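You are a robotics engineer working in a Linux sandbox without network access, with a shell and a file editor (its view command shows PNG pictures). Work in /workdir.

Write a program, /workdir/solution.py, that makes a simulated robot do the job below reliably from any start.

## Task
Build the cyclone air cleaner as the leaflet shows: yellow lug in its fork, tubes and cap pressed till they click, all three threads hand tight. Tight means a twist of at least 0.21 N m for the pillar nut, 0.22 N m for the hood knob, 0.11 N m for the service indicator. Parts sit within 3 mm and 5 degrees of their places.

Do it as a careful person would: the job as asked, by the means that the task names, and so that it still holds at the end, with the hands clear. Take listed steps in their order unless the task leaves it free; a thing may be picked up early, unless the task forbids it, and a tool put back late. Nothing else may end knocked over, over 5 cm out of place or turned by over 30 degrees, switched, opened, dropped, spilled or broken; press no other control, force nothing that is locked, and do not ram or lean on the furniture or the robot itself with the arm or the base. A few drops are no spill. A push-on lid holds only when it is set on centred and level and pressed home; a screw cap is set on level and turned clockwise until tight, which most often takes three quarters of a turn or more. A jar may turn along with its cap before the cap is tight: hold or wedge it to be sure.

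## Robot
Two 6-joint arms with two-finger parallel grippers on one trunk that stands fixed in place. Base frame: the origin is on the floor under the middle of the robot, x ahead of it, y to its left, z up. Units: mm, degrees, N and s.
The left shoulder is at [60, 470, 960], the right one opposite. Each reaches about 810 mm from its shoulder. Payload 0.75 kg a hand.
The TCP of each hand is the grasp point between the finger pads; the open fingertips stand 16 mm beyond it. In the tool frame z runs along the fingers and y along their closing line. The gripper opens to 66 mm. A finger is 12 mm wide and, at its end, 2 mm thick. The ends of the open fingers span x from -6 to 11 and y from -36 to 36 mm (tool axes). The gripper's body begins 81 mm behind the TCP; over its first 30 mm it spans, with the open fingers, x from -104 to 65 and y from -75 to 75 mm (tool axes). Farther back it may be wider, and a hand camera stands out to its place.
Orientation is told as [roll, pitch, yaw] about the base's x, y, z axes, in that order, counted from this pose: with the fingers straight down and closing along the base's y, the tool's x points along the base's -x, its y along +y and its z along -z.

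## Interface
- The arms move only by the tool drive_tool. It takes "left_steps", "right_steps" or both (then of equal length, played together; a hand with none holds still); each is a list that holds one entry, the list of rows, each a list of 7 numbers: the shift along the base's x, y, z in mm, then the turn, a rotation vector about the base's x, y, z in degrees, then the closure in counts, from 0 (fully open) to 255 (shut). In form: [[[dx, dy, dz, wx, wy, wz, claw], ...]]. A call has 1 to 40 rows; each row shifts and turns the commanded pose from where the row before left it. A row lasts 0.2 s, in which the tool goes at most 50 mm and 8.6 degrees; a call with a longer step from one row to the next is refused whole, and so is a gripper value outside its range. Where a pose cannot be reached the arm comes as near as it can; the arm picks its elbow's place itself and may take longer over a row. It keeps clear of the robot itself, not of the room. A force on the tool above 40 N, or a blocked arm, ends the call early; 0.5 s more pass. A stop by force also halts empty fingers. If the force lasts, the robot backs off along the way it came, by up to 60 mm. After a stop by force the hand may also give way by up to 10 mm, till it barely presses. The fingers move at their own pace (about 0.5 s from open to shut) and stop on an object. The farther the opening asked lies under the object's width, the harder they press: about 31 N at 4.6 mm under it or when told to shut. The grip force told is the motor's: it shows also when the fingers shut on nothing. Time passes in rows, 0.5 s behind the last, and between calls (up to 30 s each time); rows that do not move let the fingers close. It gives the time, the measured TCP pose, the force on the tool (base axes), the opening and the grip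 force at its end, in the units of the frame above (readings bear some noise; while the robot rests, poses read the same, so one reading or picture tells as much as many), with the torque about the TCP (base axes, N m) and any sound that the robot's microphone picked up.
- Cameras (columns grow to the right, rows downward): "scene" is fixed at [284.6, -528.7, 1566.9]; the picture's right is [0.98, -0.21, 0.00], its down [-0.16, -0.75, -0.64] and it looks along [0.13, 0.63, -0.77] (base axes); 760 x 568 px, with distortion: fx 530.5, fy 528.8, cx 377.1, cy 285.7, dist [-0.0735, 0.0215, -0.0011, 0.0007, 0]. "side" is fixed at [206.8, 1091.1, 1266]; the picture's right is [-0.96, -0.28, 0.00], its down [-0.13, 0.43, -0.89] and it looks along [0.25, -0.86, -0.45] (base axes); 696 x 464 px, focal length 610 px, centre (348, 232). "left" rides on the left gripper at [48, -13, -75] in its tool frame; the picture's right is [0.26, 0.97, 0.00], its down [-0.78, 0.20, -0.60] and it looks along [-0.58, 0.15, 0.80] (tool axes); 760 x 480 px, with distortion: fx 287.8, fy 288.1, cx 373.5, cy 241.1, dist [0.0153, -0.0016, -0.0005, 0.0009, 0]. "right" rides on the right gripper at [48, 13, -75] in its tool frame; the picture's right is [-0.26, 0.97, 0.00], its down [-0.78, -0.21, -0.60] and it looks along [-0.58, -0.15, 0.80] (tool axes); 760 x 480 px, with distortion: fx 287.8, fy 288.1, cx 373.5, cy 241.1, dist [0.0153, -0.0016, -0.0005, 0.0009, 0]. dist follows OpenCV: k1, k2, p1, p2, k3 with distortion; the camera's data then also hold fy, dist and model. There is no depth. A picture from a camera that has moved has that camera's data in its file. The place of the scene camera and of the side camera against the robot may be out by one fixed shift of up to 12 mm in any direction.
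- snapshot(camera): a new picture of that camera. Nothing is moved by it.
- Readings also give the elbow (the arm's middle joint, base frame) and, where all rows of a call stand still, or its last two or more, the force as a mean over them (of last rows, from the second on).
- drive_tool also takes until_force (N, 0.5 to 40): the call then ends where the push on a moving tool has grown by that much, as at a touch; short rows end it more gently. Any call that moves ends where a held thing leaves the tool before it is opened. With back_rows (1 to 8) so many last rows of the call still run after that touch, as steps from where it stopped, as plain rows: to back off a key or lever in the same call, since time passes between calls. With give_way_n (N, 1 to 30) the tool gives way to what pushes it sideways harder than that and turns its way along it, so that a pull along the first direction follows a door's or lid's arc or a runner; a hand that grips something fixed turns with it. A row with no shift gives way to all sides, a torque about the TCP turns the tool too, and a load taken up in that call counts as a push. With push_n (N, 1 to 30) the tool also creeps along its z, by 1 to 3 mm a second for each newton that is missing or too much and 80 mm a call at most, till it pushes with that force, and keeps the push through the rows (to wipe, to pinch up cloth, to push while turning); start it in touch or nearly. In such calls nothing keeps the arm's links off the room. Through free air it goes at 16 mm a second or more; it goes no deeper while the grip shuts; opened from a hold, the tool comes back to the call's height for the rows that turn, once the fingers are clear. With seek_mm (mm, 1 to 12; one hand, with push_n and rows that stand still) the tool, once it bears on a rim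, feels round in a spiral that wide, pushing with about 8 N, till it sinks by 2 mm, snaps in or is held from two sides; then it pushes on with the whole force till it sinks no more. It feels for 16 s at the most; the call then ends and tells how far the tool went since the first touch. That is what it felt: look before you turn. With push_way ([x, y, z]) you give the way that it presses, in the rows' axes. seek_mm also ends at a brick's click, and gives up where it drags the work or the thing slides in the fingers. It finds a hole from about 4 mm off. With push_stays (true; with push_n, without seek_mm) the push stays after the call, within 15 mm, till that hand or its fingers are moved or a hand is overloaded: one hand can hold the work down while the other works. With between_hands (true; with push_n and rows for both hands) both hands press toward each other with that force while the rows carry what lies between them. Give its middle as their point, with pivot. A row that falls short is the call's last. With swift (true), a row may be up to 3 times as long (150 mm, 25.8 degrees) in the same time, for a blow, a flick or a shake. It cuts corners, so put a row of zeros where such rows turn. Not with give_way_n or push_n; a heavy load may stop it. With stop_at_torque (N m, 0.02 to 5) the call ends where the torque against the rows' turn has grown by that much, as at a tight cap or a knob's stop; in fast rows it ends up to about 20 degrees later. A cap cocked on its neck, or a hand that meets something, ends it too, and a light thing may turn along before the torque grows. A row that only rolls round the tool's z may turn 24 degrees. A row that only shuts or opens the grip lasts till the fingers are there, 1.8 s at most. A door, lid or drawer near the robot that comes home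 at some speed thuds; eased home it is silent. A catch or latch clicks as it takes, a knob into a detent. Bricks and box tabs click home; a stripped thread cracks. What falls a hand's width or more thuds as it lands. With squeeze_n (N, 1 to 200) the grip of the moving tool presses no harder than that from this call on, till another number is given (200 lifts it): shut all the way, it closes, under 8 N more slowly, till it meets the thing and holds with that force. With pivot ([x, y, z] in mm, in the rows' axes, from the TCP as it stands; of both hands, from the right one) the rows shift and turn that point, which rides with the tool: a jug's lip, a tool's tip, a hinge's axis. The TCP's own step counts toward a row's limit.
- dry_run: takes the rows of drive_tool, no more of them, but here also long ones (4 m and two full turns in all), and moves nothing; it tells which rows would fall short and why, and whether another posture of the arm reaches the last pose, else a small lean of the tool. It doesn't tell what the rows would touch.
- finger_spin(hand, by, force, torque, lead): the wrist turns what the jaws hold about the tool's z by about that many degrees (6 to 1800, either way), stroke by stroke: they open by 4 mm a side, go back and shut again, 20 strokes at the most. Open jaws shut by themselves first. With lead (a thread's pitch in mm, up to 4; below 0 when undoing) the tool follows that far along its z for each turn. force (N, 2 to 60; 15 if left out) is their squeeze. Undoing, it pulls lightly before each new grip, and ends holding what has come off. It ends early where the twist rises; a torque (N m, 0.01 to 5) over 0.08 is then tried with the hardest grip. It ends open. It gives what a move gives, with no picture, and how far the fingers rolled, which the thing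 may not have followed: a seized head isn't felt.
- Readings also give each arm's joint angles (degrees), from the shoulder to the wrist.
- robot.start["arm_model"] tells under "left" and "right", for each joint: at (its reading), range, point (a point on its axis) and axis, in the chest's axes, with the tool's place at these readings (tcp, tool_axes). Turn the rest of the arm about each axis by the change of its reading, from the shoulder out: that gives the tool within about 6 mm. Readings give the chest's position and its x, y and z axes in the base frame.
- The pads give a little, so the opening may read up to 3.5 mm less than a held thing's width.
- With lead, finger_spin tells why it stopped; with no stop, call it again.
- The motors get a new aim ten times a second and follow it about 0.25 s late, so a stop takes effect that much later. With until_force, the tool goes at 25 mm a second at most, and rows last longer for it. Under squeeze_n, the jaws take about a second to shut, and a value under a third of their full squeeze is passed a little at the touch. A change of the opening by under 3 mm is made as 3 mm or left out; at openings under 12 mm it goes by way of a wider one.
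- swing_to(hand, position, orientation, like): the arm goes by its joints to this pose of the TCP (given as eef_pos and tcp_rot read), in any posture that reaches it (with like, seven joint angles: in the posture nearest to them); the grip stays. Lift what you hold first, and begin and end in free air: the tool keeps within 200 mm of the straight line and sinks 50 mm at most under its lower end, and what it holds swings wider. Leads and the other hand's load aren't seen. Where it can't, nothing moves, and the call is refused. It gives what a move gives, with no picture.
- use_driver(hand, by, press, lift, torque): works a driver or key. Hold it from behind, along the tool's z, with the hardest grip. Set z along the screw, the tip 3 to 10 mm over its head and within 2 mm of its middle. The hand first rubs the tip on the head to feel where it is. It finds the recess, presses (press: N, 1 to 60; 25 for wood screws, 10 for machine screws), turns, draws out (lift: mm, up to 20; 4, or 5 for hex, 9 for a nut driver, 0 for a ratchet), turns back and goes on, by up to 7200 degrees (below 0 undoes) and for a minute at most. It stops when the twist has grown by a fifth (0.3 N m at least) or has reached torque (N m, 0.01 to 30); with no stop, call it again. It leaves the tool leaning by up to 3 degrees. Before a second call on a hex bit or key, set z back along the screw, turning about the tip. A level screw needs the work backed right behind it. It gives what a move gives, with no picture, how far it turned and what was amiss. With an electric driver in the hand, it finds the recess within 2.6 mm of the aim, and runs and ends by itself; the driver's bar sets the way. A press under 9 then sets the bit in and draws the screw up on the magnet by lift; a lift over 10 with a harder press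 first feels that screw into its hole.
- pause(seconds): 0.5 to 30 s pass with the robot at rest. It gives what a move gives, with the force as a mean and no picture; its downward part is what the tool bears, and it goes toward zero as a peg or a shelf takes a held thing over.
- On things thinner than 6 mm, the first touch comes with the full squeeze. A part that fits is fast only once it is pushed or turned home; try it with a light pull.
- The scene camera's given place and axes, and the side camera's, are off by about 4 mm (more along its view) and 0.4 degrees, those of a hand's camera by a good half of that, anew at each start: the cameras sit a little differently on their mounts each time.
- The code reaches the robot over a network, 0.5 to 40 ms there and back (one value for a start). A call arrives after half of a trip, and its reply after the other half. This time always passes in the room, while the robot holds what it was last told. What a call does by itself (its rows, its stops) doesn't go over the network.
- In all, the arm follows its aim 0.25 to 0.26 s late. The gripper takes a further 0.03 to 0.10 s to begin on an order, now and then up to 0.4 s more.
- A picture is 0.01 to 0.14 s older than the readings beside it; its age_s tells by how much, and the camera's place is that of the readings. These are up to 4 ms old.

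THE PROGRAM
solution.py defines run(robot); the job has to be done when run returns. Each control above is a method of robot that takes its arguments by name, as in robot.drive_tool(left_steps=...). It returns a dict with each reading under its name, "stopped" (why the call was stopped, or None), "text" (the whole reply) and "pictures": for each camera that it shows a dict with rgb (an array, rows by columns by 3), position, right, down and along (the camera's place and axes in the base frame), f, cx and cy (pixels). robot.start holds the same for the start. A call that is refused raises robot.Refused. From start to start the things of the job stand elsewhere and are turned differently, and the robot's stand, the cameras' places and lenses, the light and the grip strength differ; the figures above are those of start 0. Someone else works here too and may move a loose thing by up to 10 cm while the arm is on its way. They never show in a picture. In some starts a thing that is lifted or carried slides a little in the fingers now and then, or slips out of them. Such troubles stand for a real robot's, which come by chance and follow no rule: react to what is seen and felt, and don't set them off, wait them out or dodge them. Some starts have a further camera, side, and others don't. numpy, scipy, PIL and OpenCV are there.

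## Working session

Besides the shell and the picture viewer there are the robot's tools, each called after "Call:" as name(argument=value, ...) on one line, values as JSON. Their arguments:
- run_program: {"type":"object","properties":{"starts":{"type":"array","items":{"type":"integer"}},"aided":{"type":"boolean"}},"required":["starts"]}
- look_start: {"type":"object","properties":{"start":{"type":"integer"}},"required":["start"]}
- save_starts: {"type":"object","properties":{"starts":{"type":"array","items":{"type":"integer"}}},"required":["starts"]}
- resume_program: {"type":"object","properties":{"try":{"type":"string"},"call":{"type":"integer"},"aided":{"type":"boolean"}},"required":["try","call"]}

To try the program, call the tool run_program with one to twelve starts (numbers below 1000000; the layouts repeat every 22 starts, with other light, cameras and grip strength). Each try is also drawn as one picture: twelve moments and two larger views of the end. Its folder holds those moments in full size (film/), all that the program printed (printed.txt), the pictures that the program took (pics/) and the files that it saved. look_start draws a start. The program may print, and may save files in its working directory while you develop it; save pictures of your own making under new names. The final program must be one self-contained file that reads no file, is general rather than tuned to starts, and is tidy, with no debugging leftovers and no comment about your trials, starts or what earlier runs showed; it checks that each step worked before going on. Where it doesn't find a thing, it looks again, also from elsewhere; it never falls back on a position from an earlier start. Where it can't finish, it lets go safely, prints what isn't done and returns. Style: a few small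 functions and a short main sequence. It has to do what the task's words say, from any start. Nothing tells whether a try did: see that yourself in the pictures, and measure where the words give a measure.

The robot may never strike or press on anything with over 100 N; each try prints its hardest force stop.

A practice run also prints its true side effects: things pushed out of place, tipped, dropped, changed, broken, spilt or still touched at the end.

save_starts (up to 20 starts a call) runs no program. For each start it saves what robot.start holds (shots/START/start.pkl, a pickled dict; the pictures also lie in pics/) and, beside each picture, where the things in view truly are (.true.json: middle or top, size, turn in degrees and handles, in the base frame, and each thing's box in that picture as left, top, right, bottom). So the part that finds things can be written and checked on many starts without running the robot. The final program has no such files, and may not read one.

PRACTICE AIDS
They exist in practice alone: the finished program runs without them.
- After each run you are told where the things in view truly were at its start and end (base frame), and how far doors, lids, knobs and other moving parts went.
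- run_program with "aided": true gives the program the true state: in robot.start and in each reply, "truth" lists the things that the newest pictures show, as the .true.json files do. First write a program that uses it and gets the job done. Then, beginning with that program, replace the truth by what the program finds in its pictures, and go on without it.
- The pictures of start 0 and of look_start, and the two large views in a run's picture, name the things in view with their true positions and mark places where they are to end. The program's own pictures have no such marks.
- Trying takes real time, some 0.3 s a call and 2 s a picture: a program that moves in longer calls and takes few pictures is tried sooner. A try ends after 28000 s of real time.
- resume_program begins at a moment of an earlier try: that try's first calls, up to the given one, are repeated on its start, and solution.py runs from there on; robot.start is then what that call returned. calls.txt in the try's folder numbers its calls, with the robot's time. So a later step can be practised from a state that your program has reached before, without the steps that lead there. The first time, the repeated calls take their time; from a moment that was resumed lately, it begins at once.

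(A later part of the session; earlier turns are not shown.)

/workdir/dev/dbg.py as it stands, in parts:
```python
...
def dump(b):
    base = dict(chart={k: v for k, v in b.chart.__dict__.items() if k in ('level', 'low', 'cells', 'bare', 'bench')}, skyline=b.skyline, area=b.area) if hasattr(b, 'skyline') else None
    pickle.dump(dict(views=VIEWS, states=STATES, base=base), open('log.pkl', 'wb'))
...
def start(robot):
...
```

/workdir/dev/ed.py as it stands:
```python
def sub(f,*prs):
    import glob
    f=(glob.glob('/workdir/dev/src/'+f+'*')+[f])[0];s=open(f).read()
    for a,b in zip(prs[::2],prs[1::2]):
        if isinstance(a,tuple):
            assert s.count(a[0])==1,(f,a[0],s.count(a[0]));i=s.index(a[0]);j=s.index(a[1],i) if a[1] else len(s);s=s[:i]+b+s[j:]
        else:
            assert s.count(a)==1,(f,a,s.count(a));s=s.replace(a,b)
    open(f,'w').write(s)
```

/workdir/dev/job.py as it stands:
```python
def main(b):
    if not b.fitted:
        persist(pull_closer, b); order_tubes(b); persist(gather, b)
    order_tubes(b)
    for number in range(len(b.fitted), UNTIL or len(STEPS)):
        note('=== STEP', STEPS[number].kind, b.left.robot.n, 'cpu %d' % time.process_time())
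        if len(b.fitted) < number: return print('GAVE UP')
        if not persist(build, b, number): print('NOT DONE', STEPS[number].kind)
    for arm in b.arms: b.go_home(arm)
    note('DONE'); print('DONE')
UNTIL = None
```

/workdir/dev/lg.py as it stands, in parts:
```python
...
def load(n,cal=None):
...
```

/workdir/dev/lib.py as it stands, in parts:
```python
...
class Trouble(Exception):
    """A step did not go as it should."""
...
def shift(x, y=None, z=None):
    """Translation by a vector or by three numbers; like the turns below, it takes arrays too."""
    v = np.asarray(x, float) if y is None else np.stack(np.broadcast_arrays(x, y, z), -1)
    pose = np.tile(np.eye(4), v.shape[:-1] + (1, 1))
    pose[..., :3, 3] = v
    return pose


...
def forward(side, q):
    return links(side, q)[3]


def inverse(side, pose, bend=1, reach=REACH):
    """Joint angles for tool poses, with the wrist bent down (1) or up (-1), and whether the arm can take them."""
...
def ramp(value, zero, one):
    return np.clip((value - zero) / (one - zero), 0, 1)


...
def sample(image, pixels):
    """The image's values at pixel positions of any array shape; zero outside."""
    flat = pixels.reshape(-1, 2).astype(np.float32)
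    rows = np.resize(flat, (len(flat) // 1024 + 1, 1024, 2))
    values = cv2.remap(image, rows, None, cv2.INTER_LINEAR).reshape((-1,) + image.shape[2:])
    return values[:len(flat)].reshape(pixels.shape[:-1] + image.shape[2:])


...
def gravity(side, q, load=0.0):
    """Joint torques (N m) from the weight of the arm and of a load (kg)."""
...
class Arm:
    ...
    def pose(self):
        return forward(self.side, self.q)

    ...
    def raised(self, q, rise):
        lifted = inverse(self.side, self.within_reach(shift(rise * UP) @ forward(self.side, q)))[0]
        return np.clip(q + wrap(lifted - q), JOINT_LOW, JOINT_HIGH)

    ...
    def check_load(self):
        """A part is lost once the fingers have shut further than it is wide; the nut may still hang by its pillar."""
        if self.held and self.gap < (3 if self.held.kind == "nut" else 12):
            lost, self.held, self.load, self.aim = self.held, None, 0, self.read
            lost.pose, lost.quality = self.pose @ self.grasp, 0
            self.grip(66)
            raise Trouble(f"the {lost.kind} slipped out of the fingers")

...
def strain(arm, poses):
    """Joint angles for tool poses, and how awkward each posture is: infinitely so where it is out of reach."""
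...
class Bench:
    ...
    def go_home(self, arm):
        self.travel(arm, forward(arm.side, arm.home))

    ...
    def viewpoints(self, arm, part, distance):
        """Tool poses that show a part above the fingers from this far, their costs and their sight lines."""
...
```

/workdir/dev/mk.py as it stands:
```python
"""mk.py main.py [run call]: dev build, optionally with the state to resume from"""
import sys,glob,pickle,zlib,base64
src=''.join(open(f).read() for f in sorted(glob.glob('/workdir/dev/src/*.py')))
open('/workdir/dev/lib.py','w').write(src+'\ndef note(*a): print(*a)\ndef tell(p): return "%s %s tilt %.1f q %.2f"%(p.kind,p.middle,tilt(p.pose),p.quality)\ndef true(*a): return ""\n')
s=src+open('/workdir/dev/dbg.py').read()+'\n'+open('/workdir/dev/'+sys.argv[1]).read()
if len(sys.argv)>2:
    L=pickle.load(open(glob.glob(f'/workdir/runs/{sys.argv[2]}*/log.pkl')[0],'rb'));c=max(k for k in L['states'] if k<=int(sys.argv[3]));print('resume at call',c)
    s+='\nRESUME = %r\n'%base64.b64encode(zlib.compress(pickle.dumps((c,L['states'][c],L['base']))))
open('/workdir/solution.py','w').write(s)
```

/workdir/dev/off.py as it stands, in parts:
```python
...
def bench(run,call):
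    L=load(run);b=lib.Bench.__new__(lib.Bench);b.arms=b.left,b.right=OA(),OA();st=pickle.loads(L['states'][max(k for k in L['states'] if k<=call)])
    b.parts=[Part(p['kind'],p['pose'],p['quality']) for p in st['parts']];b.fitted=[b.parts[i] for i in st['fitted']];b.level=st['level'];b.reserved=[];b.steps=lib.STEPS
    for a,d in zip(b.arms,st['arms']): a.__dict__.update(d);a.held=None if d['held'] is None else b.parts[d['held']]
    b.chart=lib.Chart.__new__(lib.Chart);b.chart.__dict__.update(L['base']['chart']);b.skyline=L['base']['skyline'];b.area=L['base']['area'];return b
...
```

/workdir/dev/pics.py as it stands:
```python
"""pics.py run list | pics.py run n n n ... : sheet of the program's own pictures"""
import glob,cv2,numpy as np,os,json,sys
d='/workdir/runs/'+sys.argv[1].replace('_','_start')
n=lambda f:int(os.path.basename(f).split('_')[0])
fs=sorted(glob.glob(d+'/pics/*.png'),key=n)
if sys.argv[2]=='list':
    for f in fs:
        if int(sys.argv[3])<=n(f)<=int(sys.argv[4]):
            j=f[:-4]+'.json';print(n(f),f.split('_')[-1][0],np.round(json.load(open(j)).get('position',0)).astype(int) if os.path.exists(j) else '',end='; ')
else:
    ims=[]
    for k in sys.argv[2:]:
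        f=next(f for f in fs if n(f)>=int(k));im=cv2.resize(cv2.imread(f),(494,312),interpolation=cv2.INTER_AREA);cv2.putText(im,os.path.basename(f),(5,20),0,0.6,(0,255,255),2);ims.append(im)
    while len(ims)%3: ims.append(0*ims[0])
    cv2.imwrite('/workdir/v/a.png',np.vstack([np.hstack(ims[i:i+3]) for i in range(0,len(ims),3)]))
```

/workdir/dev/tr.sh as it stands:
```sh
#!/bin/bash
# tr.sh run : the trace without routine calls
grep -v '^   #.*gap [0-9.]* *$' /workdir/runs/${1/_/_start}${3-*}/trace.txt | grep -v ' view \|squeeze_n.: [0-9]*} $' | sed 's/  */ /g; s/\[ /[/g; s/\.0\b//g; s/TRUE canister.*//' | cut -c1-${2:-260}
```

```bash
cd /workdir/dev; ls /workdir/runs | tail -2; ./tr.sh 055_135 200 | head -50; python pics.py 054_138 list 140 260
```

```text
054_start138
055_start135
=== STEP hood 1056 cpu 0
FETCH hood [662.2 -71.5 756.3] tilt 0 yaw 0 q 0.73 cost inf lean 0
PARK hood [662.2 -71.5 756.3] tilt 0 yaw 0 q 0.73 right cost 9.8 lean 45 skew 0 ends 0 [462.2 -51.6 756.3] tilt 0
 hover q 0.75 [-0.9 0.1 -1.1] TRUE hood [665, -65, 758] yaw -90 tilt 0
 gap 33.8 grasp off [0.9 -0.6 -1.2 0. 0.2 0.1]
 WATCH 1066 drive_tool [665. -77.3 831.8] [([665, -63, 808], 1)]
 WATCH 1068 swing_to [662.7 -77.6 867.4] [([664, -65, 843], 1)]
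 WATCH 1070 swing_to [476.1 -51.1 904.2] [([467, -44, 869], 1)]
 WATCH 1072 swing_to [478.7 -50. 856.5] [([468, -44, 822], 1)]
in hand q 0.62 0.62 [-0.6 0.4 0.1 -0.1 -0.2 0.1] [-0.6 0.4 0.1 -0.1 -0.2 0.1] hood [465.3 -50.5 819.8] tilt 0.8 yaw 89.9 q 0.62 TRUE hood [469, -44, 822] yaw 0 tilt 1
 WATCH 1076 drive_tool [476.5 -50.6 817.3] [([465, -45, 783], 0)]
 down [-0. 0.4 -0.1 0.1 0.1 -0.1] [-3. -1.2 0.7]
FETCH hood [462.2 -51.2 774.2] tilt 0.1 yaw 89.9 q 0.73 cost 0.9 lean 30
 hover q 0.71 [0.4 3.2 -0.4] TRUE hood [466, -44, 776] yaw 0 tilt 0
 gap 34.9 grasp off [0.7 0. 0.3 -0.2 -0.1 -0.1]
 inland [45. 0. 50.] gain 25
 WATCH 1091 drive_tool [463.9 -43.6 824.5] [([466, -45, 804], 0)]
 WATCH 1093 drive_tool [509. -42. 845.8] [([511, -44, 825], 0)]
 #1094 1312s swing l p [545.7 109.3 824.8] F [-0. 0. 0.] Mz -0.01 gap 33.3 {'stopped': 'stopped (left hand): the force on the tool passed its limit at 51 N (the readings are from after the stop); the 
 WATCH 1095 swing_to [545.7 109.3 824.8] [([543, 110, 805], 24)]
 WATCH 1097 swing_to [520.6 255.9 1010.7] [([530, 255, 993], 53)]
in hand q 0.05 0.06 [-0.5 0.1 0. 0. -0. -0. ] [-4.1 0.1 1.7 0.1 -4. 0. ] hood [521.6 251.7 987.7] tilt 0.2 yaw 127.1 q 0.05 TRUE hood [530, 255, 993] yaw 32 tilt 53
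 follow head q 0.00 [0. 0. 0.]
 lowered [6.2 -3.3 62. -0.1 -2.2 -0.8] wanted 51 [5.2 -3.4 18.4] 32.6
in hand q 0.04 0.07 [-0.3 0.2 0.1 -0. -0. 0. ] [-3.5 0.4 1.5 -0.1 -1.3 0.1] hood [526.2 248.7 981. ] tilt 2.8 yaw 126.4 q 0.07 TRUE hood [532, 252, 986] yaw 29 tilt 50
 lowered [-0.8 -4.5 63.1 -0.3 -0.5 -0.5] wanted 61 [-1.1 -3.1 9.3] 32.6
in hand q 0.04 0.06 [-0.1 0.2 -0. -0. -0. 0. ] [-0.9 0.3 -0.6 -0. -1.3 0. ] hood [514.2 249.7 978.4] tilt 0.5 yaw 128.8 q 0.04 TRUE hood [524, 253, 986] yaw 37 tilt 60
 WATCH 1127 drive_tool [517.9 258.9 996.1] [([529, 258, 981], 60)]
 lowered [2.6 1.3 60.8 0.3 -1. -0.4] wanted 57 [1.1 0.7 10.9] 32.5
in hand q 0.03 0.07 [-0.3 0. -0.1 0. 0.1 -0. ] [-4.9 0.2 1.2 -0.1 -5.6 0. ] hood [520.4 254.2 978.4] tilt 5.9 yaw 124.2 q 0.07 TRUE hood [528, 257, 985] yaw 33 tilt 59
 lowered [1.8 -0.6 65.1 0.1 -0.7 -0.6] wanted 61 [-0.5 0. 10.5] 32.5
in hand q 0.03 0.07 [-0.5 0.1 -0.1 0. 0.1 -0. ] [-4.8 0.2 0.6 -0. -5.3 0. ] hood [521.6 254.3 981.7] tilt 5.4 yaw 131.3 q 0.07 TRUE hood [529, 258, 987] yaw 39 tilt 58
TROUBLE the hood has shifted in the fingers
 WATCH 1147 swing_to [519. 258.7 1044.9] [([530, 259, 1029], 57)]
 WATCH 1149 swing_to [647.1 642.7 871.7] [([654, 652, 856], 58)]
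 WATCH 1151 swing_to [654.8 641.3 834.8] [([662, 651, 819], 59)]
in hand q 0.03 0.08 [-0.7 0. -0.1 0. 0.1 -0. ] [-4.6 0.1 0.3 0. -4.6 0. ] hood [660.2 640.7 813.4] tilt 6.4 yaw 179.8 q 0.08 TRUE hood [663, 651, 819] yaw 89 tilt 58
 WATCH 1155 drive_tool [648.1 641.2 784.3] [([652, 646, 765], 5)]
 down [0.1 0.7 -0.4 -0. -0.1 0.3] [-2.1 -0.4 4.3]
FETCH hood [652. 636.7 756. ] tilt 0.1 yaw -179.7 q 0.73 cost 0.5 lean 20
 hover q 0.59 [2.1 3.2 0.2] TRUE hood [652, 645, 758] yaw 73 tilt 0
 gap 34.7 grasp off [0.2 -0.2 0.6 0.2 -0.1 -0.1]
 WATCH 1183 drive_tool [649.7 643.3 825.5] [([653, 646, 806], 1)]
 WATCH 1185 swing_to [502.6 297.7 1059.9] [([506, 296, 1040], 0)]
 WATCH 1187 swing_to [500.4 298.5 1016.6] [([504, 297, 997], 1)]
in hand q 0.64 0.64 [-3. 0.2 0.3 0. -0.2 -0. ] [-3. 0.2 0.3 0. -0.2 -0. ] hood [503. 293.4 994.9] tilt 0.6 yaw 138.7 q 0.64 TRUE hood [504, 297, 997] yaw 32 tilt 1
 follow head q 0.00 [0. 0. 0.]
 WATCH 1191 drive_tool [495.2 299. 983.7] [([498, 298, 964], 1)]
 WATCH 1197 drive_tool [495.5 299.9 968.1] [([498, 299, 949], 0)]
 WATCH 1202 drive_tool [496.3 299.5 952.8] [([499, 298, 933], 0)]
142 r [291  62 847]; 152 l [253 113 889]; 168 l [432 156 963]; 171 l [566 198 996]; 174 l [493 116 988]; 179 l [492 261 951]; 182 l [391 105 939]; 185 l [566 198 994]; 188 l [ 406  109 1030]; 192 l [ 557  225 1043]; 196 l [297  93 966]; 199 l [ 427  257 1007]; 204 l [374  85 885]; 214 l [486 154 924]; 223 l [487 157 890]; 233 l [486 154 892]; 240 l [486 159 893]; 248 l [484 153 893]; 255 l [488 160 894]; 
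```

```bash
cd /workdir/dev; export OMP_NUM_THREADS=1 OPENBLAS_NUM_THREADS=1; cat off.py; grep -A14 "^#1094" /workdir/runs/055_start135/texts.txt | cut -c1-400; grep -A14 "^#543" /workdir/runs/054_start135/texts.txt | cut -c1-400; grep -E "^   #(54[0-6]) " /workdir/runs/054_start135/trace.txt | cut -c1-130
```

```text
"""offline robot: swings are perfect"""
from rv import *
class OA(lib.Arm):
    quiet=False
    def __init__(s,n='left'):
        s.name=n;s.side=1 if n=='right' else -1;s.error=np.zeros(12);s.gain=np.ones(3);s.held=None;s.grasp=None;s.gap=66;s.load=0
        s.home=lib.inverse(s.side,lib.outward(s.side,(270,-520*s.side,1080)))[0];s.read=s.home
    def swing(s,q):
        if not s.quiet: print('swing',s.name,q,lib.forward(s.side,q)[:3,3])
        s.read=q-s.offset
def bench(run,call):
    L=load(run);b=lib.Bench.__new__(lib.Bench);b.arms=b.left,b.right=OA(),OA();st=pickle.loads(L['states'][max(k for k in L['states'] if k<=call)])
    b.parts=[Part(p['kind'],p['pose'],p['quality']) for p in st['parts']];b.fitted=[b.parts[i] for i in st['fitted']];b.level=st['level'];b.reserved=[];b.steps=lib.STEPS
    for a,d in zip(b.arms,st['arms']): a.__dict__.update(d);a.held=None if d['held'] is None else b.parts[d['held']]
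    b.chart=lib.Chart.__new__(lib.Chart);b.chart.__dict__.update(L['base']['chart']);b.skyline=L['base']['skyline'];b.area=L['base']['area'];return b
def cached(i):
    P,lev,ch,sky,E=pickle.load(open(f'/workdir/dev/cache/{i}.pkl','rb'));b=lib.Bench.__new__(lib.Bench);b.arms=b.left,b.right=OA('left'),OA('right')
    b.parts=[Part(*p) for p in P];b.fitted=[];b.reserved=[];b.steps=lib.STEPS;b.level=lev;b.chart=lib.Chart.__new__(lib.Chart);b.chart.__dict__.update(ch);b.skyline=sky
    for p in b.parts: lib.grounded(p,lev)
    b.chart.clutter=lambda k:np.uint8(sky>0);b.map_out()
    return b
#543 time: 669.2
left_eef_pos: [534.8, -51.2, 832.4]
left_tcp_rot: [11.8, -49.7, -32.8]
left_wrist_force: [-0.4, 0.2, -1.2]
left_moment: [0.02, 0.02, 0.08]
left_finger_gap: 29.1
left_grasp_force: 33.0
left_joint angles: [55.4, 61.2, 0.0, 46.9, -49.0, 39.0, 58.2]
left_elbow: [225.9, 230.1, 1052.1]
right_eef_pos: [277.2, -507.8, 1083.3]
right_tcp_rot: [4.9, -0.9, -16.3]
right_wrist_force: [1.3, -0.4, 1.1]
right_moment: [0.03, 0.08, 0.01]
right_finger_gap: 65.8
right_grasp_force: 0.0
   #540 665s drive l 1 [0. 0. 0.] p [494.7 -62.2 783.7] F [-2.  3.  3.] Mz 0.11 gap 29.1 {'squeeze_n': 200} 
   #541 666s drive l 3 [-0.5 -1.1 49.1] p [495.8 -61.3 809.7] F [ 2. -4. -5.] Mz -0.08 gap 29.1  
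   #542 668s drive l 5 [44.6  1.4  3.2] p [540.5 -60.6 832.4] F [-3.  4.  0.] Mz 0.03 gap 29.1  
   #543 669s swing l p [534.8 -51.2 832.4] F [-0.  0. -1.] Mz 0.08 gap 29.1  {'stopped': 'stopped (left hand): the arm was blocked
   #544 672s swing l p [459.2 638.8 966.1] F [ 4.  4. -2.] Mz 0.03 gap 29.1  
   #545 673s swing l p [462.2 637.9 801.4] F [1. 0. 0.] Mz -0.01 gap 29.1  
```

```bash
cd /workdir/dev; export OMP_NUM_THREADS=1 OPENBLAS_NUM_THREADS=1; cat /workdir/runs/055_start135/texts.txt | grep -A22 "^#1094" | cut -c1-300 | grep -v right_; python - <<'E'
from off import *
for run,call in (('055_start135',1093),('054_start135',542)):
    L=load(run); ks=sorted(L['states']); print([k for k in ks if abs(k-call)<8])
    b=bench(run,call); a=b.left
    print('q',a.q,'aim',a.aim,a.pose[:3,3])
    nxt=bench(run,call+ (4 if run[2]=='5' else 3))
    print('next q',nxt.left.q, nxt.left.pose[:3,3])
    for f in np.linspace(0,1,9):
        print(lib.forward(-1,a.q+(nxt.left.q-a.q)*f)[:3,3].round(), end=' ')
    print()
print(lib.JOINT_LOW, lib.JOINT_HIGH, lib.REACH)
E
sed -n '/^def links/,/^def outward/p' src/10*
```

```text
def links(side, q):
    """Frames of the upper arm, the forearm, the wrist and the tool."""
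    q = np.moveaxis(np.asarray(q, float), -1, 0)
    upper = shift(shoulder(side)) @ turn("z", side * q[0]) @ turn("y", q[1])
    fore = upper @ shift(UPPER_ARM) @ turn("y", q[2])
    wrist = fore @ shift(0, 0, FOREARM) @ turn("z", side * q[3]) @ turn("y", q[4])
    return upper, fore, wrist, wrist @ shift(0, 0, HAND) @ turn("z", side * q[5])


def forward(side, q):
    return links(side, q)[3]


def inverse(side, pose, bend=1, reach=REACH):
    """Joint angles for tool poses, with the wrist bent down (1) or up (-1), and whether the arm can take them."""
    wrist = pose[..., :3, 3] - HAND * pose[..., :3, 2] - shoulder(side)
    far, upper = norm(wrist, axis=-1), norm(UPPER_ARM)
    d = np.clip(far, 100, upper + FOREARM - 0.5)
    kink = np.arctan2(UPPER_ARM[0], UPPER_ARM[2])
    lift = np.arccos((upper ** 2 + d ** 2 - FOREARM ** 2) / (2 * upper * d))
    q2 = np.degrees(np.arctan2(norm(wrist[..., :2], axis=-1), wrist[..., 2]) - lift - kink)
    q3 = np.degrees(np.arccos((d ** 2 - upper ** 2 - FOREARM ** 2) / (2 * upper * FOREARM)) + kink)
    m = turn("y", -q2 - q3) @ turn("z", -bearing(wrist)) @ pose
    q = np.stack([side * bearing(wrist), q2, q3, side * bearing(bend * m[..., :2, 2]), bend * tilt(m),
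                  side * bearing(bend * m[..., 2, :2] * [-1, 1])], -1)
    return q, (far < reach) & ((q > JOINT_LOW) & (q < JOINT_HIGH)).all(-1) & (abs(q[..., 4]) > 14)


def jacobian(side, q):
    """Shift and turn of the tool for one degree of each joint."""
    upper, fore, wrist, tool = (frame[:3] for frame in links(side, q))
    axes = np.array([side * UP, upper[:, 1], fore[:, 1], side * fore[:, 2], wrist[:, 1], side * tool[:, 2]])
    levers = tool[:, 3] - np.array([frame[:, 3] for frame in (upper, upper, fore, wrist, wrist, wrist)])
    return np.vstack([np.radians(np.cross(axes, levers)).T, axes.T])


def outward(side, point, lean=0, roll=0, sway=0):Traceback (most recent call last):
  File "<stdin>", line 3, in <module>
  File "/workdir/dev/rv.py", line 4, in load
    return pickle.load(open(glob.glob(f'/workdir/runs/{run}*/log.pkl' if '_' not in run else f'/workdir/runs/{run.replace("_","_start")}/log.pkl')[0],'rb'))
                            ~~~~~~~~~~~~~~~~~~~~~~~~~~~~~~~~~~~~~~~~~~~~~~~~~~~~~~~~~~~~~~~~~~~~~~~~~~~~~~~~~~~~~~~~~~~~~~~~~~~~~~~~~~~~~~~~~~~~~~^^^
IndexError: list index out of range
```

```bash
cd /workdir/dev; export OMP_NUM_THREADS=1 OPENBLAS_NUM_THREADS=1; grep -A12 "#1094" /workdir/runs/055_start135/texts.txt | cut -c1-300 | grep -v right_; grep -E "^   #109[0-8] " /workdir/runs/055_start135/trace.txt | cut -c1-130; python - <<'E'
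from off import *
for run,call in (('055_135',1093),('054_135',542)):
    L=load(run); ks=sorted(L['states']); print([k for k in ks if abs(k-call)<8])
    b=bench(run,call); a=b.left
    print('q',a.q,'aim',a.aim,a.pose[:3,3])
    for k in [k for k in ks if call<k<call+8]:
        nxt=bench(run,k)
        print(k,'next q',nxt.left.q, nxt.left.aim, nxt.left.pose[:3,3])
        for f in np.linspace(0,1,9):
            print(lib.forward(-1,a.q+(nxt.left.q-a.q)*f)[:3,3].round(), end=' ')
        print()
print(lib.JOINT_LOW, lib.JOINT_HIGH, lib.REACH)
E
```

```text
   #1090 1309s drive l 3 [ 1.7 -4.4 53.3] p [463.9 -43.6 824.5] F [ 0. -1. -3.] Mz -0.02 gap 34.9  
   #1092 1311s drive l 6 [43.2  5.6 -0.8] p [509.  -42.  845.8] F [-4.  5. -1.] Mz -0.03 gap 34.9  
   #1094 1312s swing l p [545.7 109.3 824.8] F [-0.  0.  0.] Mz -0.01 gap 33.3  {'stopped': 'stopped (left hand): the force on the
   #1096 1314s swing l p [ 520.6  255.9 1010.7] F [ 6. -3. -2.] Mz -0.03 gap 32.5  
[1093, 1095]
q [50.56 58.71 40.22 -6.14 51.68 13.13] aim [50.29 58.62 38.08 -6.74 52.98 11.19] [506.12 -45.92 845.14]
1095 next q [ 40.17  49.55  59.14 -11.52  55.98  21.86] [ 30.49   9.93  79.51 -16.01  63.08  29.96] [543.63 105.05 823.62]
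[506. -46. 845.] [514. -28. 842.] [520. -10. 839.] [526.   9. 836.] [531.  28. 833.] [536.  47. 830.] [539.  66. 828.] [542.  86. 826.] [544. 105. 824.] 
[542, 543, 544]
q [ 55.64  61.36  50.65 -62.1   31.4   77.14] aim [ 55.43  60.78  49.64 -63.65  31.69  76.18] [536.52 -64.1  830.01]
543 next q [ 55.63  61.18  47.19 -48.35  38.29  59.94] [ 55.42  50.76  45.89 -48.04  39.47  57.1 ] [531.02 -54.87 830.37]
[537. -64. 830.] [536. -63. 830.] [536. -61. 831.] [536. -60. 831.] [535. -59. 831.] [534. -58. 831.] [533. -57. 831.] [532. -56. 831.] [531. -55. 830.] 
544 next q [-34.07  34.23  65.85  27.35 106.98  47.96] [-34.16  31.97  65.48  27.22 107.92  46.28] [462.23 636.04 965.13]
[537. -64. 830.] [616.  67. 833.] [653. 199. 834.] [654. 319. 836.] [630. 418. 844.] [592. 495. 859.] [549. 553. 884.] [506. 598. 920.] [462. 636. 965.] 
[-100.  -40.   15. -150.  -98. -164.] [100.   68.5 150.  150.  116.  164. ] 597
```

```bash
cd /workdir/dev; export OMP_NUM_THREADS=1 OPENBLAS_NUM_THREADS=1; cat > lag.py <<'E'
from rv import *
import re,glob,os
rows=[]
for d in sorted(glob.glob('/workdir/runs/0[345]*_start*')):
    if not os.path.exists(d+'/log.pkl') or int(os.path.basename(d)[:3])<38: continue
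    L=pickle.load(open(d+'/log.pkl','rb')); S=L['states']; tr=open(d+'/trace.txt').read()
    sw={int(m[1]):(m[2],m[3]) for m in re.finditer(r'#(\d+) \d+s swing (\w)(.*)',tr)}
    ks=sorted(S)
    for k,k2 in zip(ks,ks[1:]):
        if k+1 not in sw: continue
        i=int(sw[k+1][0]=='r'); a=pickle.loads(S[k])['arms'][i]; b=pickle.loads(S[k2])['arms'][i]
        q=a['read']+a['error'][:6]; side=a['side']
        tq=abs(lib.gravity(side,q,a['load'])[1]); stop='blocked' if 'blocked' in sw[k+1][1] else 'force' if 'force on' in sw[k+1][1] else ''
        rows.append((os.path.basename(d),k+1,tq,q[1],q[2],b['aim'][1]-a['aim'][1],k2-k,stop,a['held'] is not None,lib.forward(side,q)[:3,3]))
pickle.dump(rows,open('lag.pkl','wb'))
print(len(rows))
for r in rows:
    if r[7]: print(r[0],r[1],'tq %.2f q2 %.0f q3 %.0f dq2 %.0f'%r[2:6],*r[6:9],r[9].round())
t=np.array([r[2] for r in rows if r[5]<-8]); print(len(t),np.histogram(t,np.arange(7,13.1,.5)))
E
timeout 550 python lag.py
```

```text
18233
045_start7 1340 tq 5.89 q2 15 q3 96 dq2 7 17 force True [446. 541. 983.]
050_start68 2035 tq 9.37 q2 53 q3 59 dq2 -24 1 blocked True [573. 274. 787.]
054_start135 543 tq 10.41 q2 61 q3 51 dq2 -10 1 blocked True [537. -64. 830.]
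055_start135 1094 tq 10.23 q2 59 q3 40 dq2 -49 2 force True [506. -46. 845.]
4065 (array([463, 761, 520, 765, 332, 183,  41,   0,   0,   0,   0,   0]), array([ 7. ,  7.5,  8. ,  8.5,  9. ,  9.5, 10. , 10.5, 11. , 11.5, 12. , 12.5, 13. ]))
```

```bash
cd /workdir/dev; export OMP_NUM_THREADS=1 OPENBLAS_NUM_THREADS=1; cp -r src src_v2; python - <<'E'
from ed import sub
sub('40', '''        """Go by the joints to these true angles; a move that is refused is made in halves."""''',
'''        """Go by the joints to these true angles, in halves if it is refused; tells whether nothing stopped the arm."""''',
'''            self.swing((self.q + q) / 2)
            self.swing(q)
        self.check_load()
''','''            self.swing((self.q + q) / 2)
            self.swing(q)
        self.check_load()
        return not self.reply["stopped"]
''',
'''    def swing(self, q):''','''    def weariness(self, q):
        """From 0 to 1, how near the shoulder's motor is to its limit in holding the arm out."""
        return ramp(abs(gravity(self.side, q, self.load)[1]), 8, 10.4)

    def sweeps(self, start, end):
        """Joint angles on the way of a swing: both with the joints in step, and with a weary shoulder rising late."""
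        steps = np.linspace(start, end, int(abs(end - start).max() / 2.5) + 6)
        late, lag = steps.copy(), 2 * self.weariness(start) * (end[1] < start[1])
        late[:, 1] = start[1] + (end - start)[1] * np.linspace(0, 1, len(steps)) ** (1 + lag)
        return np.vstack([steps, late]) if lag else steps

    def swing(self, q):''')
sub('60', ('''    def travel(self, arm, pose):''','''    def viewpoints('''), '''    def route(self, arm, goal):
        """The joint angles to swing through to these, by way of higher poses where something is in the way."""
        ends, routes = (arm.q, goal), []
        for rises in sorted(itertools.product((0, 50, 110, 180, 260), repeat=2), key=sum):
            stops = [ends[0], *(arm.raised(q, rise) for q, rise in zip(ends, rises) if rise), ends[1]]
            poses = forward(arm.side, np.vstack([arm.sweeps(a, b) for a, b in itertools.pairwise(stops)]))
            rooms = self.rooms(arm, poses)
            away = norm(poses[:, None, :3, 3] - poses[[0, -1], :3, 3], axis=-1)
            wanted = np.minimum(rooms[:, None, [0, -1]] - 4 + 0.15 * away, 28).min(-1)
            routes.append((((rooms - wanted) / (8 + wanted.clip(0))).min(), stops))
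            if routes[-1][0] > -0.1:
                break
        spare, stops = max(routes, key=lambda route: route[0])
        if spare < -0.9:
            raise Trouble("there is no free way for the arm")
        return stops[1:]

    def travel(self, arm, pose):
        """Swing to a pose, choosing the way anew where the arm is stopped; the other arm goes home first."""
        other, goal = self.right if arm is self.left else self.left, inverse(arm.side, pose)[0]
        if abs(other.q - other.home).max() > 10 and not np.allclose(pose, forward(arm.side, arm.home)):
            self.go_home(other)
        for _ in range(4):
            if all(arm.swing(q) for q in (self.route(arm, goal) if self.parts else [goal])):
                return
        raise Trouble(f"the {arm.name} arm is held up")

''')
sub('75', '''        if gains[k] > 20 and np.isfinite(strain(arm, poses)[1]).all() and bench.rooms(arm, poses).min() > 7:
''','''        q, costs = strain(arm, poses)
        if gains[k] > 20 and np.isfinite(costs).all() and arm.weariness(q[-1]) < 0.5 and bench.rooms(arm, poses).min() > 7:
''')
E
python mk.py job.py; cat > t_lag.py <<'E'
from off import *
import random
rows=pickle.load(open('lag.pkl','rb'))
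random.seed(1)
sel=[r for r in rows if r[2]>8.3 and r[5]<-3 and r[0][:3] in('050','052','054','055')]
sel=[r for r in sel if r[7]]+random.sample(sel,60)
sel.sort(key=lambda r:r[0])
import functools, off
off.load=functools.lru_cache(1)(load)
for r in sel:
    run=r[0].replace('_start','_'); L=off.load(run); ks=sorted(L['states']); i=ks.index(r[1]-1)
    j=i
    while j+1<len(ks) and ks[j+1]-ks[j]==1: j+=1
    if j+1>=len(ks): continue
    b=bench(run,ks[i]); e=bench(run,ks[j+1])
    k=int(abs(b.right.aim-bench(run,ks[i+1]).right.aim).max()>abs(b.left.aim-bench(run,ks[i+1]).left.aim).max()); a=b.arms[k]; goal=e.arms[k].q
    out=[]
    for lag in (0,1):
        if not lag: a.weariness=lambda q:0
        else: del a.weariness
        try: out.append([int(lib.forward(a.side,q)[2,3]) for q in b.route(a,goal)])
        except lib.Trouble: out.append('NONE')
    if out[0]!=out[1] or r[7]: print(run,r[1],'tq %.1f'%r[2],r[7],a.held and a.held.kind,a.pose[:3,3].round(),*out)
E
timeout 550 python t_lag.py
```

```text
050_60 1171 tq 9.2  hood [415.  12. 881.] [1091, 981] [1161, 981]
050_60 146 tq 8.5  None [547. 698. 806.] [1016, 966] [856, 966]
050_60 1235 tq 9.2  knob [411.  13. 827.] [1005, 955] [1065, 955]
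050_60 1056 tq 8.3  None [573. 328. 989.] [981] [1031, 981]
050_60 1137 tq 8.6  None [574. 282. 959.] [1081] [1008, 1081]
050_60 453 tq 8.6  None [532. 276. 881.] [918] [930, 918]
050_62 180 tq 9.0  cap [426.  13. 844.] [893, 915, 805] [953, 915, 805]
050_63 1086 tq 8.8  None [380.  12. 811.] [1080] [861, 1080]
050_63 186 tq 9.5  indicator [ 409. -132.  833.] [952, 844] [882, 952, 844]
050_67 1342 tq 9.0  None [374.  86. 804.] [1080] [854, 1080]
050_68 2035 tq 9.4 blocked nut [573. 274. 787.] [837] [1097, 837]
050_68 1633 tq 9.2  None [589. 262. 835.] [963] [944, 963]
050_68 407 tq 8.5  None [479. 249. 889.] [909] [938, 909]
050_68 1867 tq 9.4  None [588. 266. 809.] [859, 957] [919, 957]
050_69 806 tq 8.9  None [518. 182. 902.] [1011, 1042, 992] [1161, 992]
050_69 1062 tq 8.9  None [486. -83. 833.] [1080] [882, 1080]
050_70 1002 tq 9.7  hood [417. -53. 848.] [898, 1034, 984] [898, 1164, 984]
050_76 1430 tq 8.7  None [483. 129. 959.] [887, 837] [1009, 887, 837]
050_87 836 tq 8.5  None [459. 156. 937.] [1050, 1000] [987, 1050, 1000]
052_106 902 tq 8.8  None [545. 247. 923.] [979] [1029, 979]
052_106 1168 tq 10.1  hood [ 413. -140.  848.] [958, 1058, 810] [1028, 1058, 810]
052_106 957 tq 8.5  None [433. 117. 926.] [1042, 992] [975, 1042, 992]
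052_112 1157 tq 10.1  hood [621. -71. 864.] [889, 839] [914, 839]
052_113 992 tq 9.7  tube [576. -11. 806.] [865, 815] [916, 865, 815]
052_113 893 tq 8.9  None [483. 159. 897.] [946, 1044, 994] [1006, 1044, 994]
052_113 93 tq 8.5  tube [484. 130. 906.] [808] [858, 808]
052_113 532 tq 10.0  nut [497. -51. 826.] [936, 973, 793] [1006, 973, 793]
052_114 1106 tq 9.3  knob [465. -37. 835.] [885, 1027, 803] [1015, 953, 803]
052_114 102 tq 9.1  None [367.  69. 807.] [1081] [856, 1131, 1081]
052_115 163 tq 9.3  cap [531.   4. 848.] [859, 809] [898, 859, 809]
052_116 411 tq 9.7  washer [ 398. -127.  837.] [943, 893] [946, 1003, 893]
052_117 744 tq 9.6  head [633. 448. 873.] [1128, 948] [1212, 948]
052_117 1191 tq 10.1  hood [579.  40. 836.] [1234, 974] [946, 1234, 974]
052_118 726 tq 9.6  nut [407.  40. 913.] [867, 817] [1022, 867, 817]
052_120 1134 tq 8.8  None [551. 492. 813.] [863, 829] [923, 829]
052_120 936 tq 9.4  tube [398. -16. 815.] [1076, 816] [994, 996, 816]
052_121 917 tq 8.7  None [535. 215. 965.] [985] [1014, 1035, 985]
052_68 1294 tq 9.4  knob [440.  26. 811.] [1010, 960] [921, 1070, 960]
052_68 1233 tq 10.2  hood [469. -49. 846.] [896, 1031, 981] [896, 1241, 981]
054_135 543 tq 10.4 blocked nut [537. -64. 830.] [940, 976, 796] [1010, 976, 796]
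054_135 830 tq 9.0  None [528. 192. 962.] [978] [1012, 1028, 978]
054_135 110 tq 8.4  tube [516. 184. 809.] [859, 921, 811] [859, 991, 811]
054_137 855 tq 8.5  None [514. 260. 967.] [1048, 998] [1016, 1048, 998]
054_137 163 tq 9.3  cap [510.  35. 810.] [860, 859, 809] [920, 859, 809]
055_135 1094 tq 10.2 force hood [506. -46. 845.] [895, 823] [955, 823]
```

```bash
cd /workdir/dev; export OMP_NUM_THREADS=1 OPENBLAS_NUM_THREADS=1; python - <<'E'
from ed import sub
sub('40', '''2 * self.weariness(start) * (end[1] < start[1])''','''2 * self.weariness(start) * ramp(start[1] - end[1], 10, 45)''', "[1]), 8, 10.4)","[1]), 8.5, 10.4)")
sub('75',"arm.weariness(q[-1]) < 0.5","arm.weariness(q[-1]) < 0.4")
E
python mk.py job.py; timeout 550 python t_lag.py; python - <<'E'
from off import *
b=bench('055_135',1093);a=b.left
print([lib.forward(-1,q)[:3,3].round() for q in b.route(a,bench('055_135',1098).left.q if 0 else lib.inverse(-1,lib.shift(0,0,-50)@lib.forward(-1,np.array([30.49,9.93+1.5,79.51+1,-16.01,63.08,29.96])))[0])])
E
python pics.py 053_136 list 850 1200 | cut -c1-1500; cat /workdir/runs/053_start136/printed.txt | head -4
```

```text
050_60 1235 tq 9.2  knob [411.  13. 827.] [1005, 955] [876, 1005, 955]
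050_63 1086 tq 8.8  None [380.  12. 811.] [1080] [861, 1080]
050_63 186 tq 9.5  indicator [ 409. -132.  833.] [952, 844] [882, 952, 844]
050_67 1342 tq 9.0  None [374.  86. 804.] [1080] [854, 1080]
050_68 2035 tq 9.4 blocked nut [573. 274. 787.] [837] [1017, 837]
050_68 1633 tq 9.2  None [589. 262. 835.] [963] [884, 1013, 963]
050_69 806 tq 8.9  None [518. 182. 902.] [1011, 1042, 992] [1011, 1102, 992]
050_70 1002 tq 9.7  hood [417. -53. 848.] [898, 1034, 984] [898, 1164, 984]
052_113 992 tq 9.7  tube [576. -11. 806.] [865, 815] [856, 815]
052_114 102 tq 9.1  None [367.  69. 807.] [1081] [856, 1081]
052_116 411 tq 9.7  washer [ 398. -127.  837.] [943, 893] [946, 943, 893]
052_117 744 tq 9.6  head [633. 448. 873.] [1128, 948] [922, 1128, 948]
052_117 1191 tq 10.1  hood [579.  40. 836.] [1234, 974] [1016, 1154, 974]
052_118 726 tq 9.6  nut [407.  40. 913.] [867, 817] [962, 927, 817]
052_120 936 tq 9.4  tube [398. -16. 815.] [1076, 816] [864, 1076, 816]
052_121 917 tq 8.7  None [535. 215. 965.] [985] [1035, 985]
052_68 1294 tq 9.4  knob [440.  26. 811.] [1010, 960] [921, 1010, 960]
052_68 1233 tq 10.2  hood [469. -49. 846.] [896, 1031, 981] [1106, 981]
054_135 543 tq 10.4 blocked nut [537. -64. 830.] [940, 976, 796] [940, 976, 796]
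054_135 830 tq 9.0  None [528. 192. 962.] [978] [1012, 978]
055_135 1094 tq 10.2 force hood [506. -46. 845.] [895, 823] [895, 823]
[array([ 456.,   15., 1105.]), array([ 518.,  258., 1008.])]
868 l [ 494  259 1066]; 872 l [ 509  413 1053]; 876 l [294 -40 886]; 890 l [559 427 987]; 909 l [ 542  403 1074]; 913 l [ 464  272 1062]; 917 l [290 182 892]; 931 l [431 210 989]; 952 l [ 428  302 1072]; 955 l [ 543  405 1037]; 959 l [348 271 906]; 973 l [460 549 884]; 982 l [511 684 822]; 991 l [ 516  402 1020]; 1008 l [ 495  418 1065]; 1012 l [ 445  276 1045]; 1016 r [ 493 -218  893]; 1025 r [369 -60 884]; 1036 l [281 -66 843]; 1048 l [ 419  316 1036]; 1068 l [ 404  362 1079]; 1071 l [ 387  214 1038]; 1076 r [ 546 -181  855]; 1085 r [322  61 848]; 1095 l [423 224 837]; 1106 l [ 477  156 1051]; 1111 l [ 284   47 1016]; 1115 l [374 272 977]; 1120 l [221  87 967]; 1126 l [ 284  728 1018]; 1129 l [ 433  185 1188]; 1132 l [ 285  566 1162]; 1135 l [ 464  503 1142]; 1138 l [ 180  604 1207]; 1141 l [ 220  206 1145]; 1144 l [ 438  396 1095]; 1147 l [ 556  264 1124]; 1150 l [ 238  293 1152]; 1153 l [ 536  548 1190]; 1157 r [ 502 -465 1165]; 1160 r [ 526 -140 1076]; 1163 r [ 354 -433 1081]; 1166 r [ 406 -424 1006]; 1169 r [ 408 -332 1193]; 1172 r [ 195 -365 1207]; 1175 r [ 412 -158 1162]; 1178 r [ 194 -208 1130]; 1181 r [ 460 -379 1110]; 1184 r [ 400   14 1033]; 1190 l [ 363   52 1047]; 1195 l [ 481  242 1014]; 1200 l [235 126 978]; 
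Trouble: the tube slipped out of the fingers.
Trouble: the tube is nowhere to be seen.
Trouble: the tube is nowhere to be seen.
Trouble: the tube is nowhere to be seen.
```

```bash
cd /workdir/dev; export OMP_NUM_THREADS=1 OPENBLAS_NUM_THREADS=1; python - <<'E'
from ed import sub
sub('40', '''        return not self.reply["stopped"]
''','''        return "force" not in str(self.reply["stopped"])
''', "in halves if it is refused; tells whether nothing stopped the arm.", "in halves if it is refused; tells whether it went without a bump.")
sub('60', "choosing the way anew where the arm is stopped;", "choosing the way anew after a bump;")
E
python pics.py 053_136 1106 1111 1115 1120 1129 1144 1147 1150 1195; cat t_search.py; cat /workdir/runs/053_start138/printed.txt | head -3;  python pics.py 053_138 list 300 560 | cut -c1-1800
```

```text
"""t_search.py run... : redo every logged local search"""
from off import *
import re,time
for run in sys.argv[1:]:
    try:L=load(run)
    except: continue
    T=open('/workdir/runs/'+run.replace('_','_start')+'/trace.txt').read().split('\n');V=[];cnt=0
    for l in T:
        if ' view ' in l: V.append((int(l.split()[0][1:]),int(l.split()[-1])))
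        if l.startswith('SEARCH') and l[7:l.find('[')].strip() in lib.SHAPES and 'ALL' not in l and cnt<5:
            cnt+=1;kind=l[7:l.index('[')].strip();b=bench(run,V[-4][0]);views=[get(L,n)[0] for _,n in V[-4:]]
            foc=np.mean([apply(v.pose,300*lib.unit(np.array([0,-.38,1])))[0] for v in views],0)
            p=min((p for p in b.parts if p.kind==kind),key=lambda p:norm((p.middle-foc)[:2])+100*(p.quality>0)+500*(p in b.fitted))
            t=time.process_time();pl,r=p.middle[:2],125+p.size;s=b.spot(p,views,(pl-r,pl+r))
            tr=[x for v in views for x in v.truth if x['name'].endswith(kind) and all(norm(o.middle-x['centre'])>16 for o in b.others(p) if o.kind==kind)]
            e=min((norm(s.middle-x['centre']) for x in tr),default=-1)
            old=np.array(l[l.index('[')+1:l.index(']')].split(),float);eo=min((norm(old-x['centre']) for x in tr),default=-1)
            print(run,V[-4][1],kind,'old q%s e%d'%(re.search(r' q (\S+)',l).group(1),eo),'new q%.2f e%d'%(s.quality,e),s.middle.round(),'t%d'%lib.tilt(s.pose),(tr[0]['centre'],tr[0]['tilt']) if tr and e>14 else '','%ds'%(time.process_time()-t),flush=True)
Looking: the washer slipped out of the fingers.
Trouble: the washer is not in its place.
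Trouble: the washer is nowhere to be seen.
300 l [372 428 960]; 305 l [505 319 911]; 326 l [500 318 897]; 349 l [499 319 896]; 370 l [499 320 895]; 389 l [405 346 991]; 392 l [526 446 968]; 396 l [376 402 931]; 406 l [ 444  242 1021]; 440 l [444 242 895]; 453 l [338 190 919]; 457 l [450 386 930]; 460 l [394 525 983]; 470 l [ 443  243 1046]; 507 l [318 184 951]; 510 l [443 405 953]; 514 l [289 -55 880]; 525 l [473 314 930]; 535 l [472 314 899]; 542 l [468 313 899]; 550 l [473 314 902]; 
```

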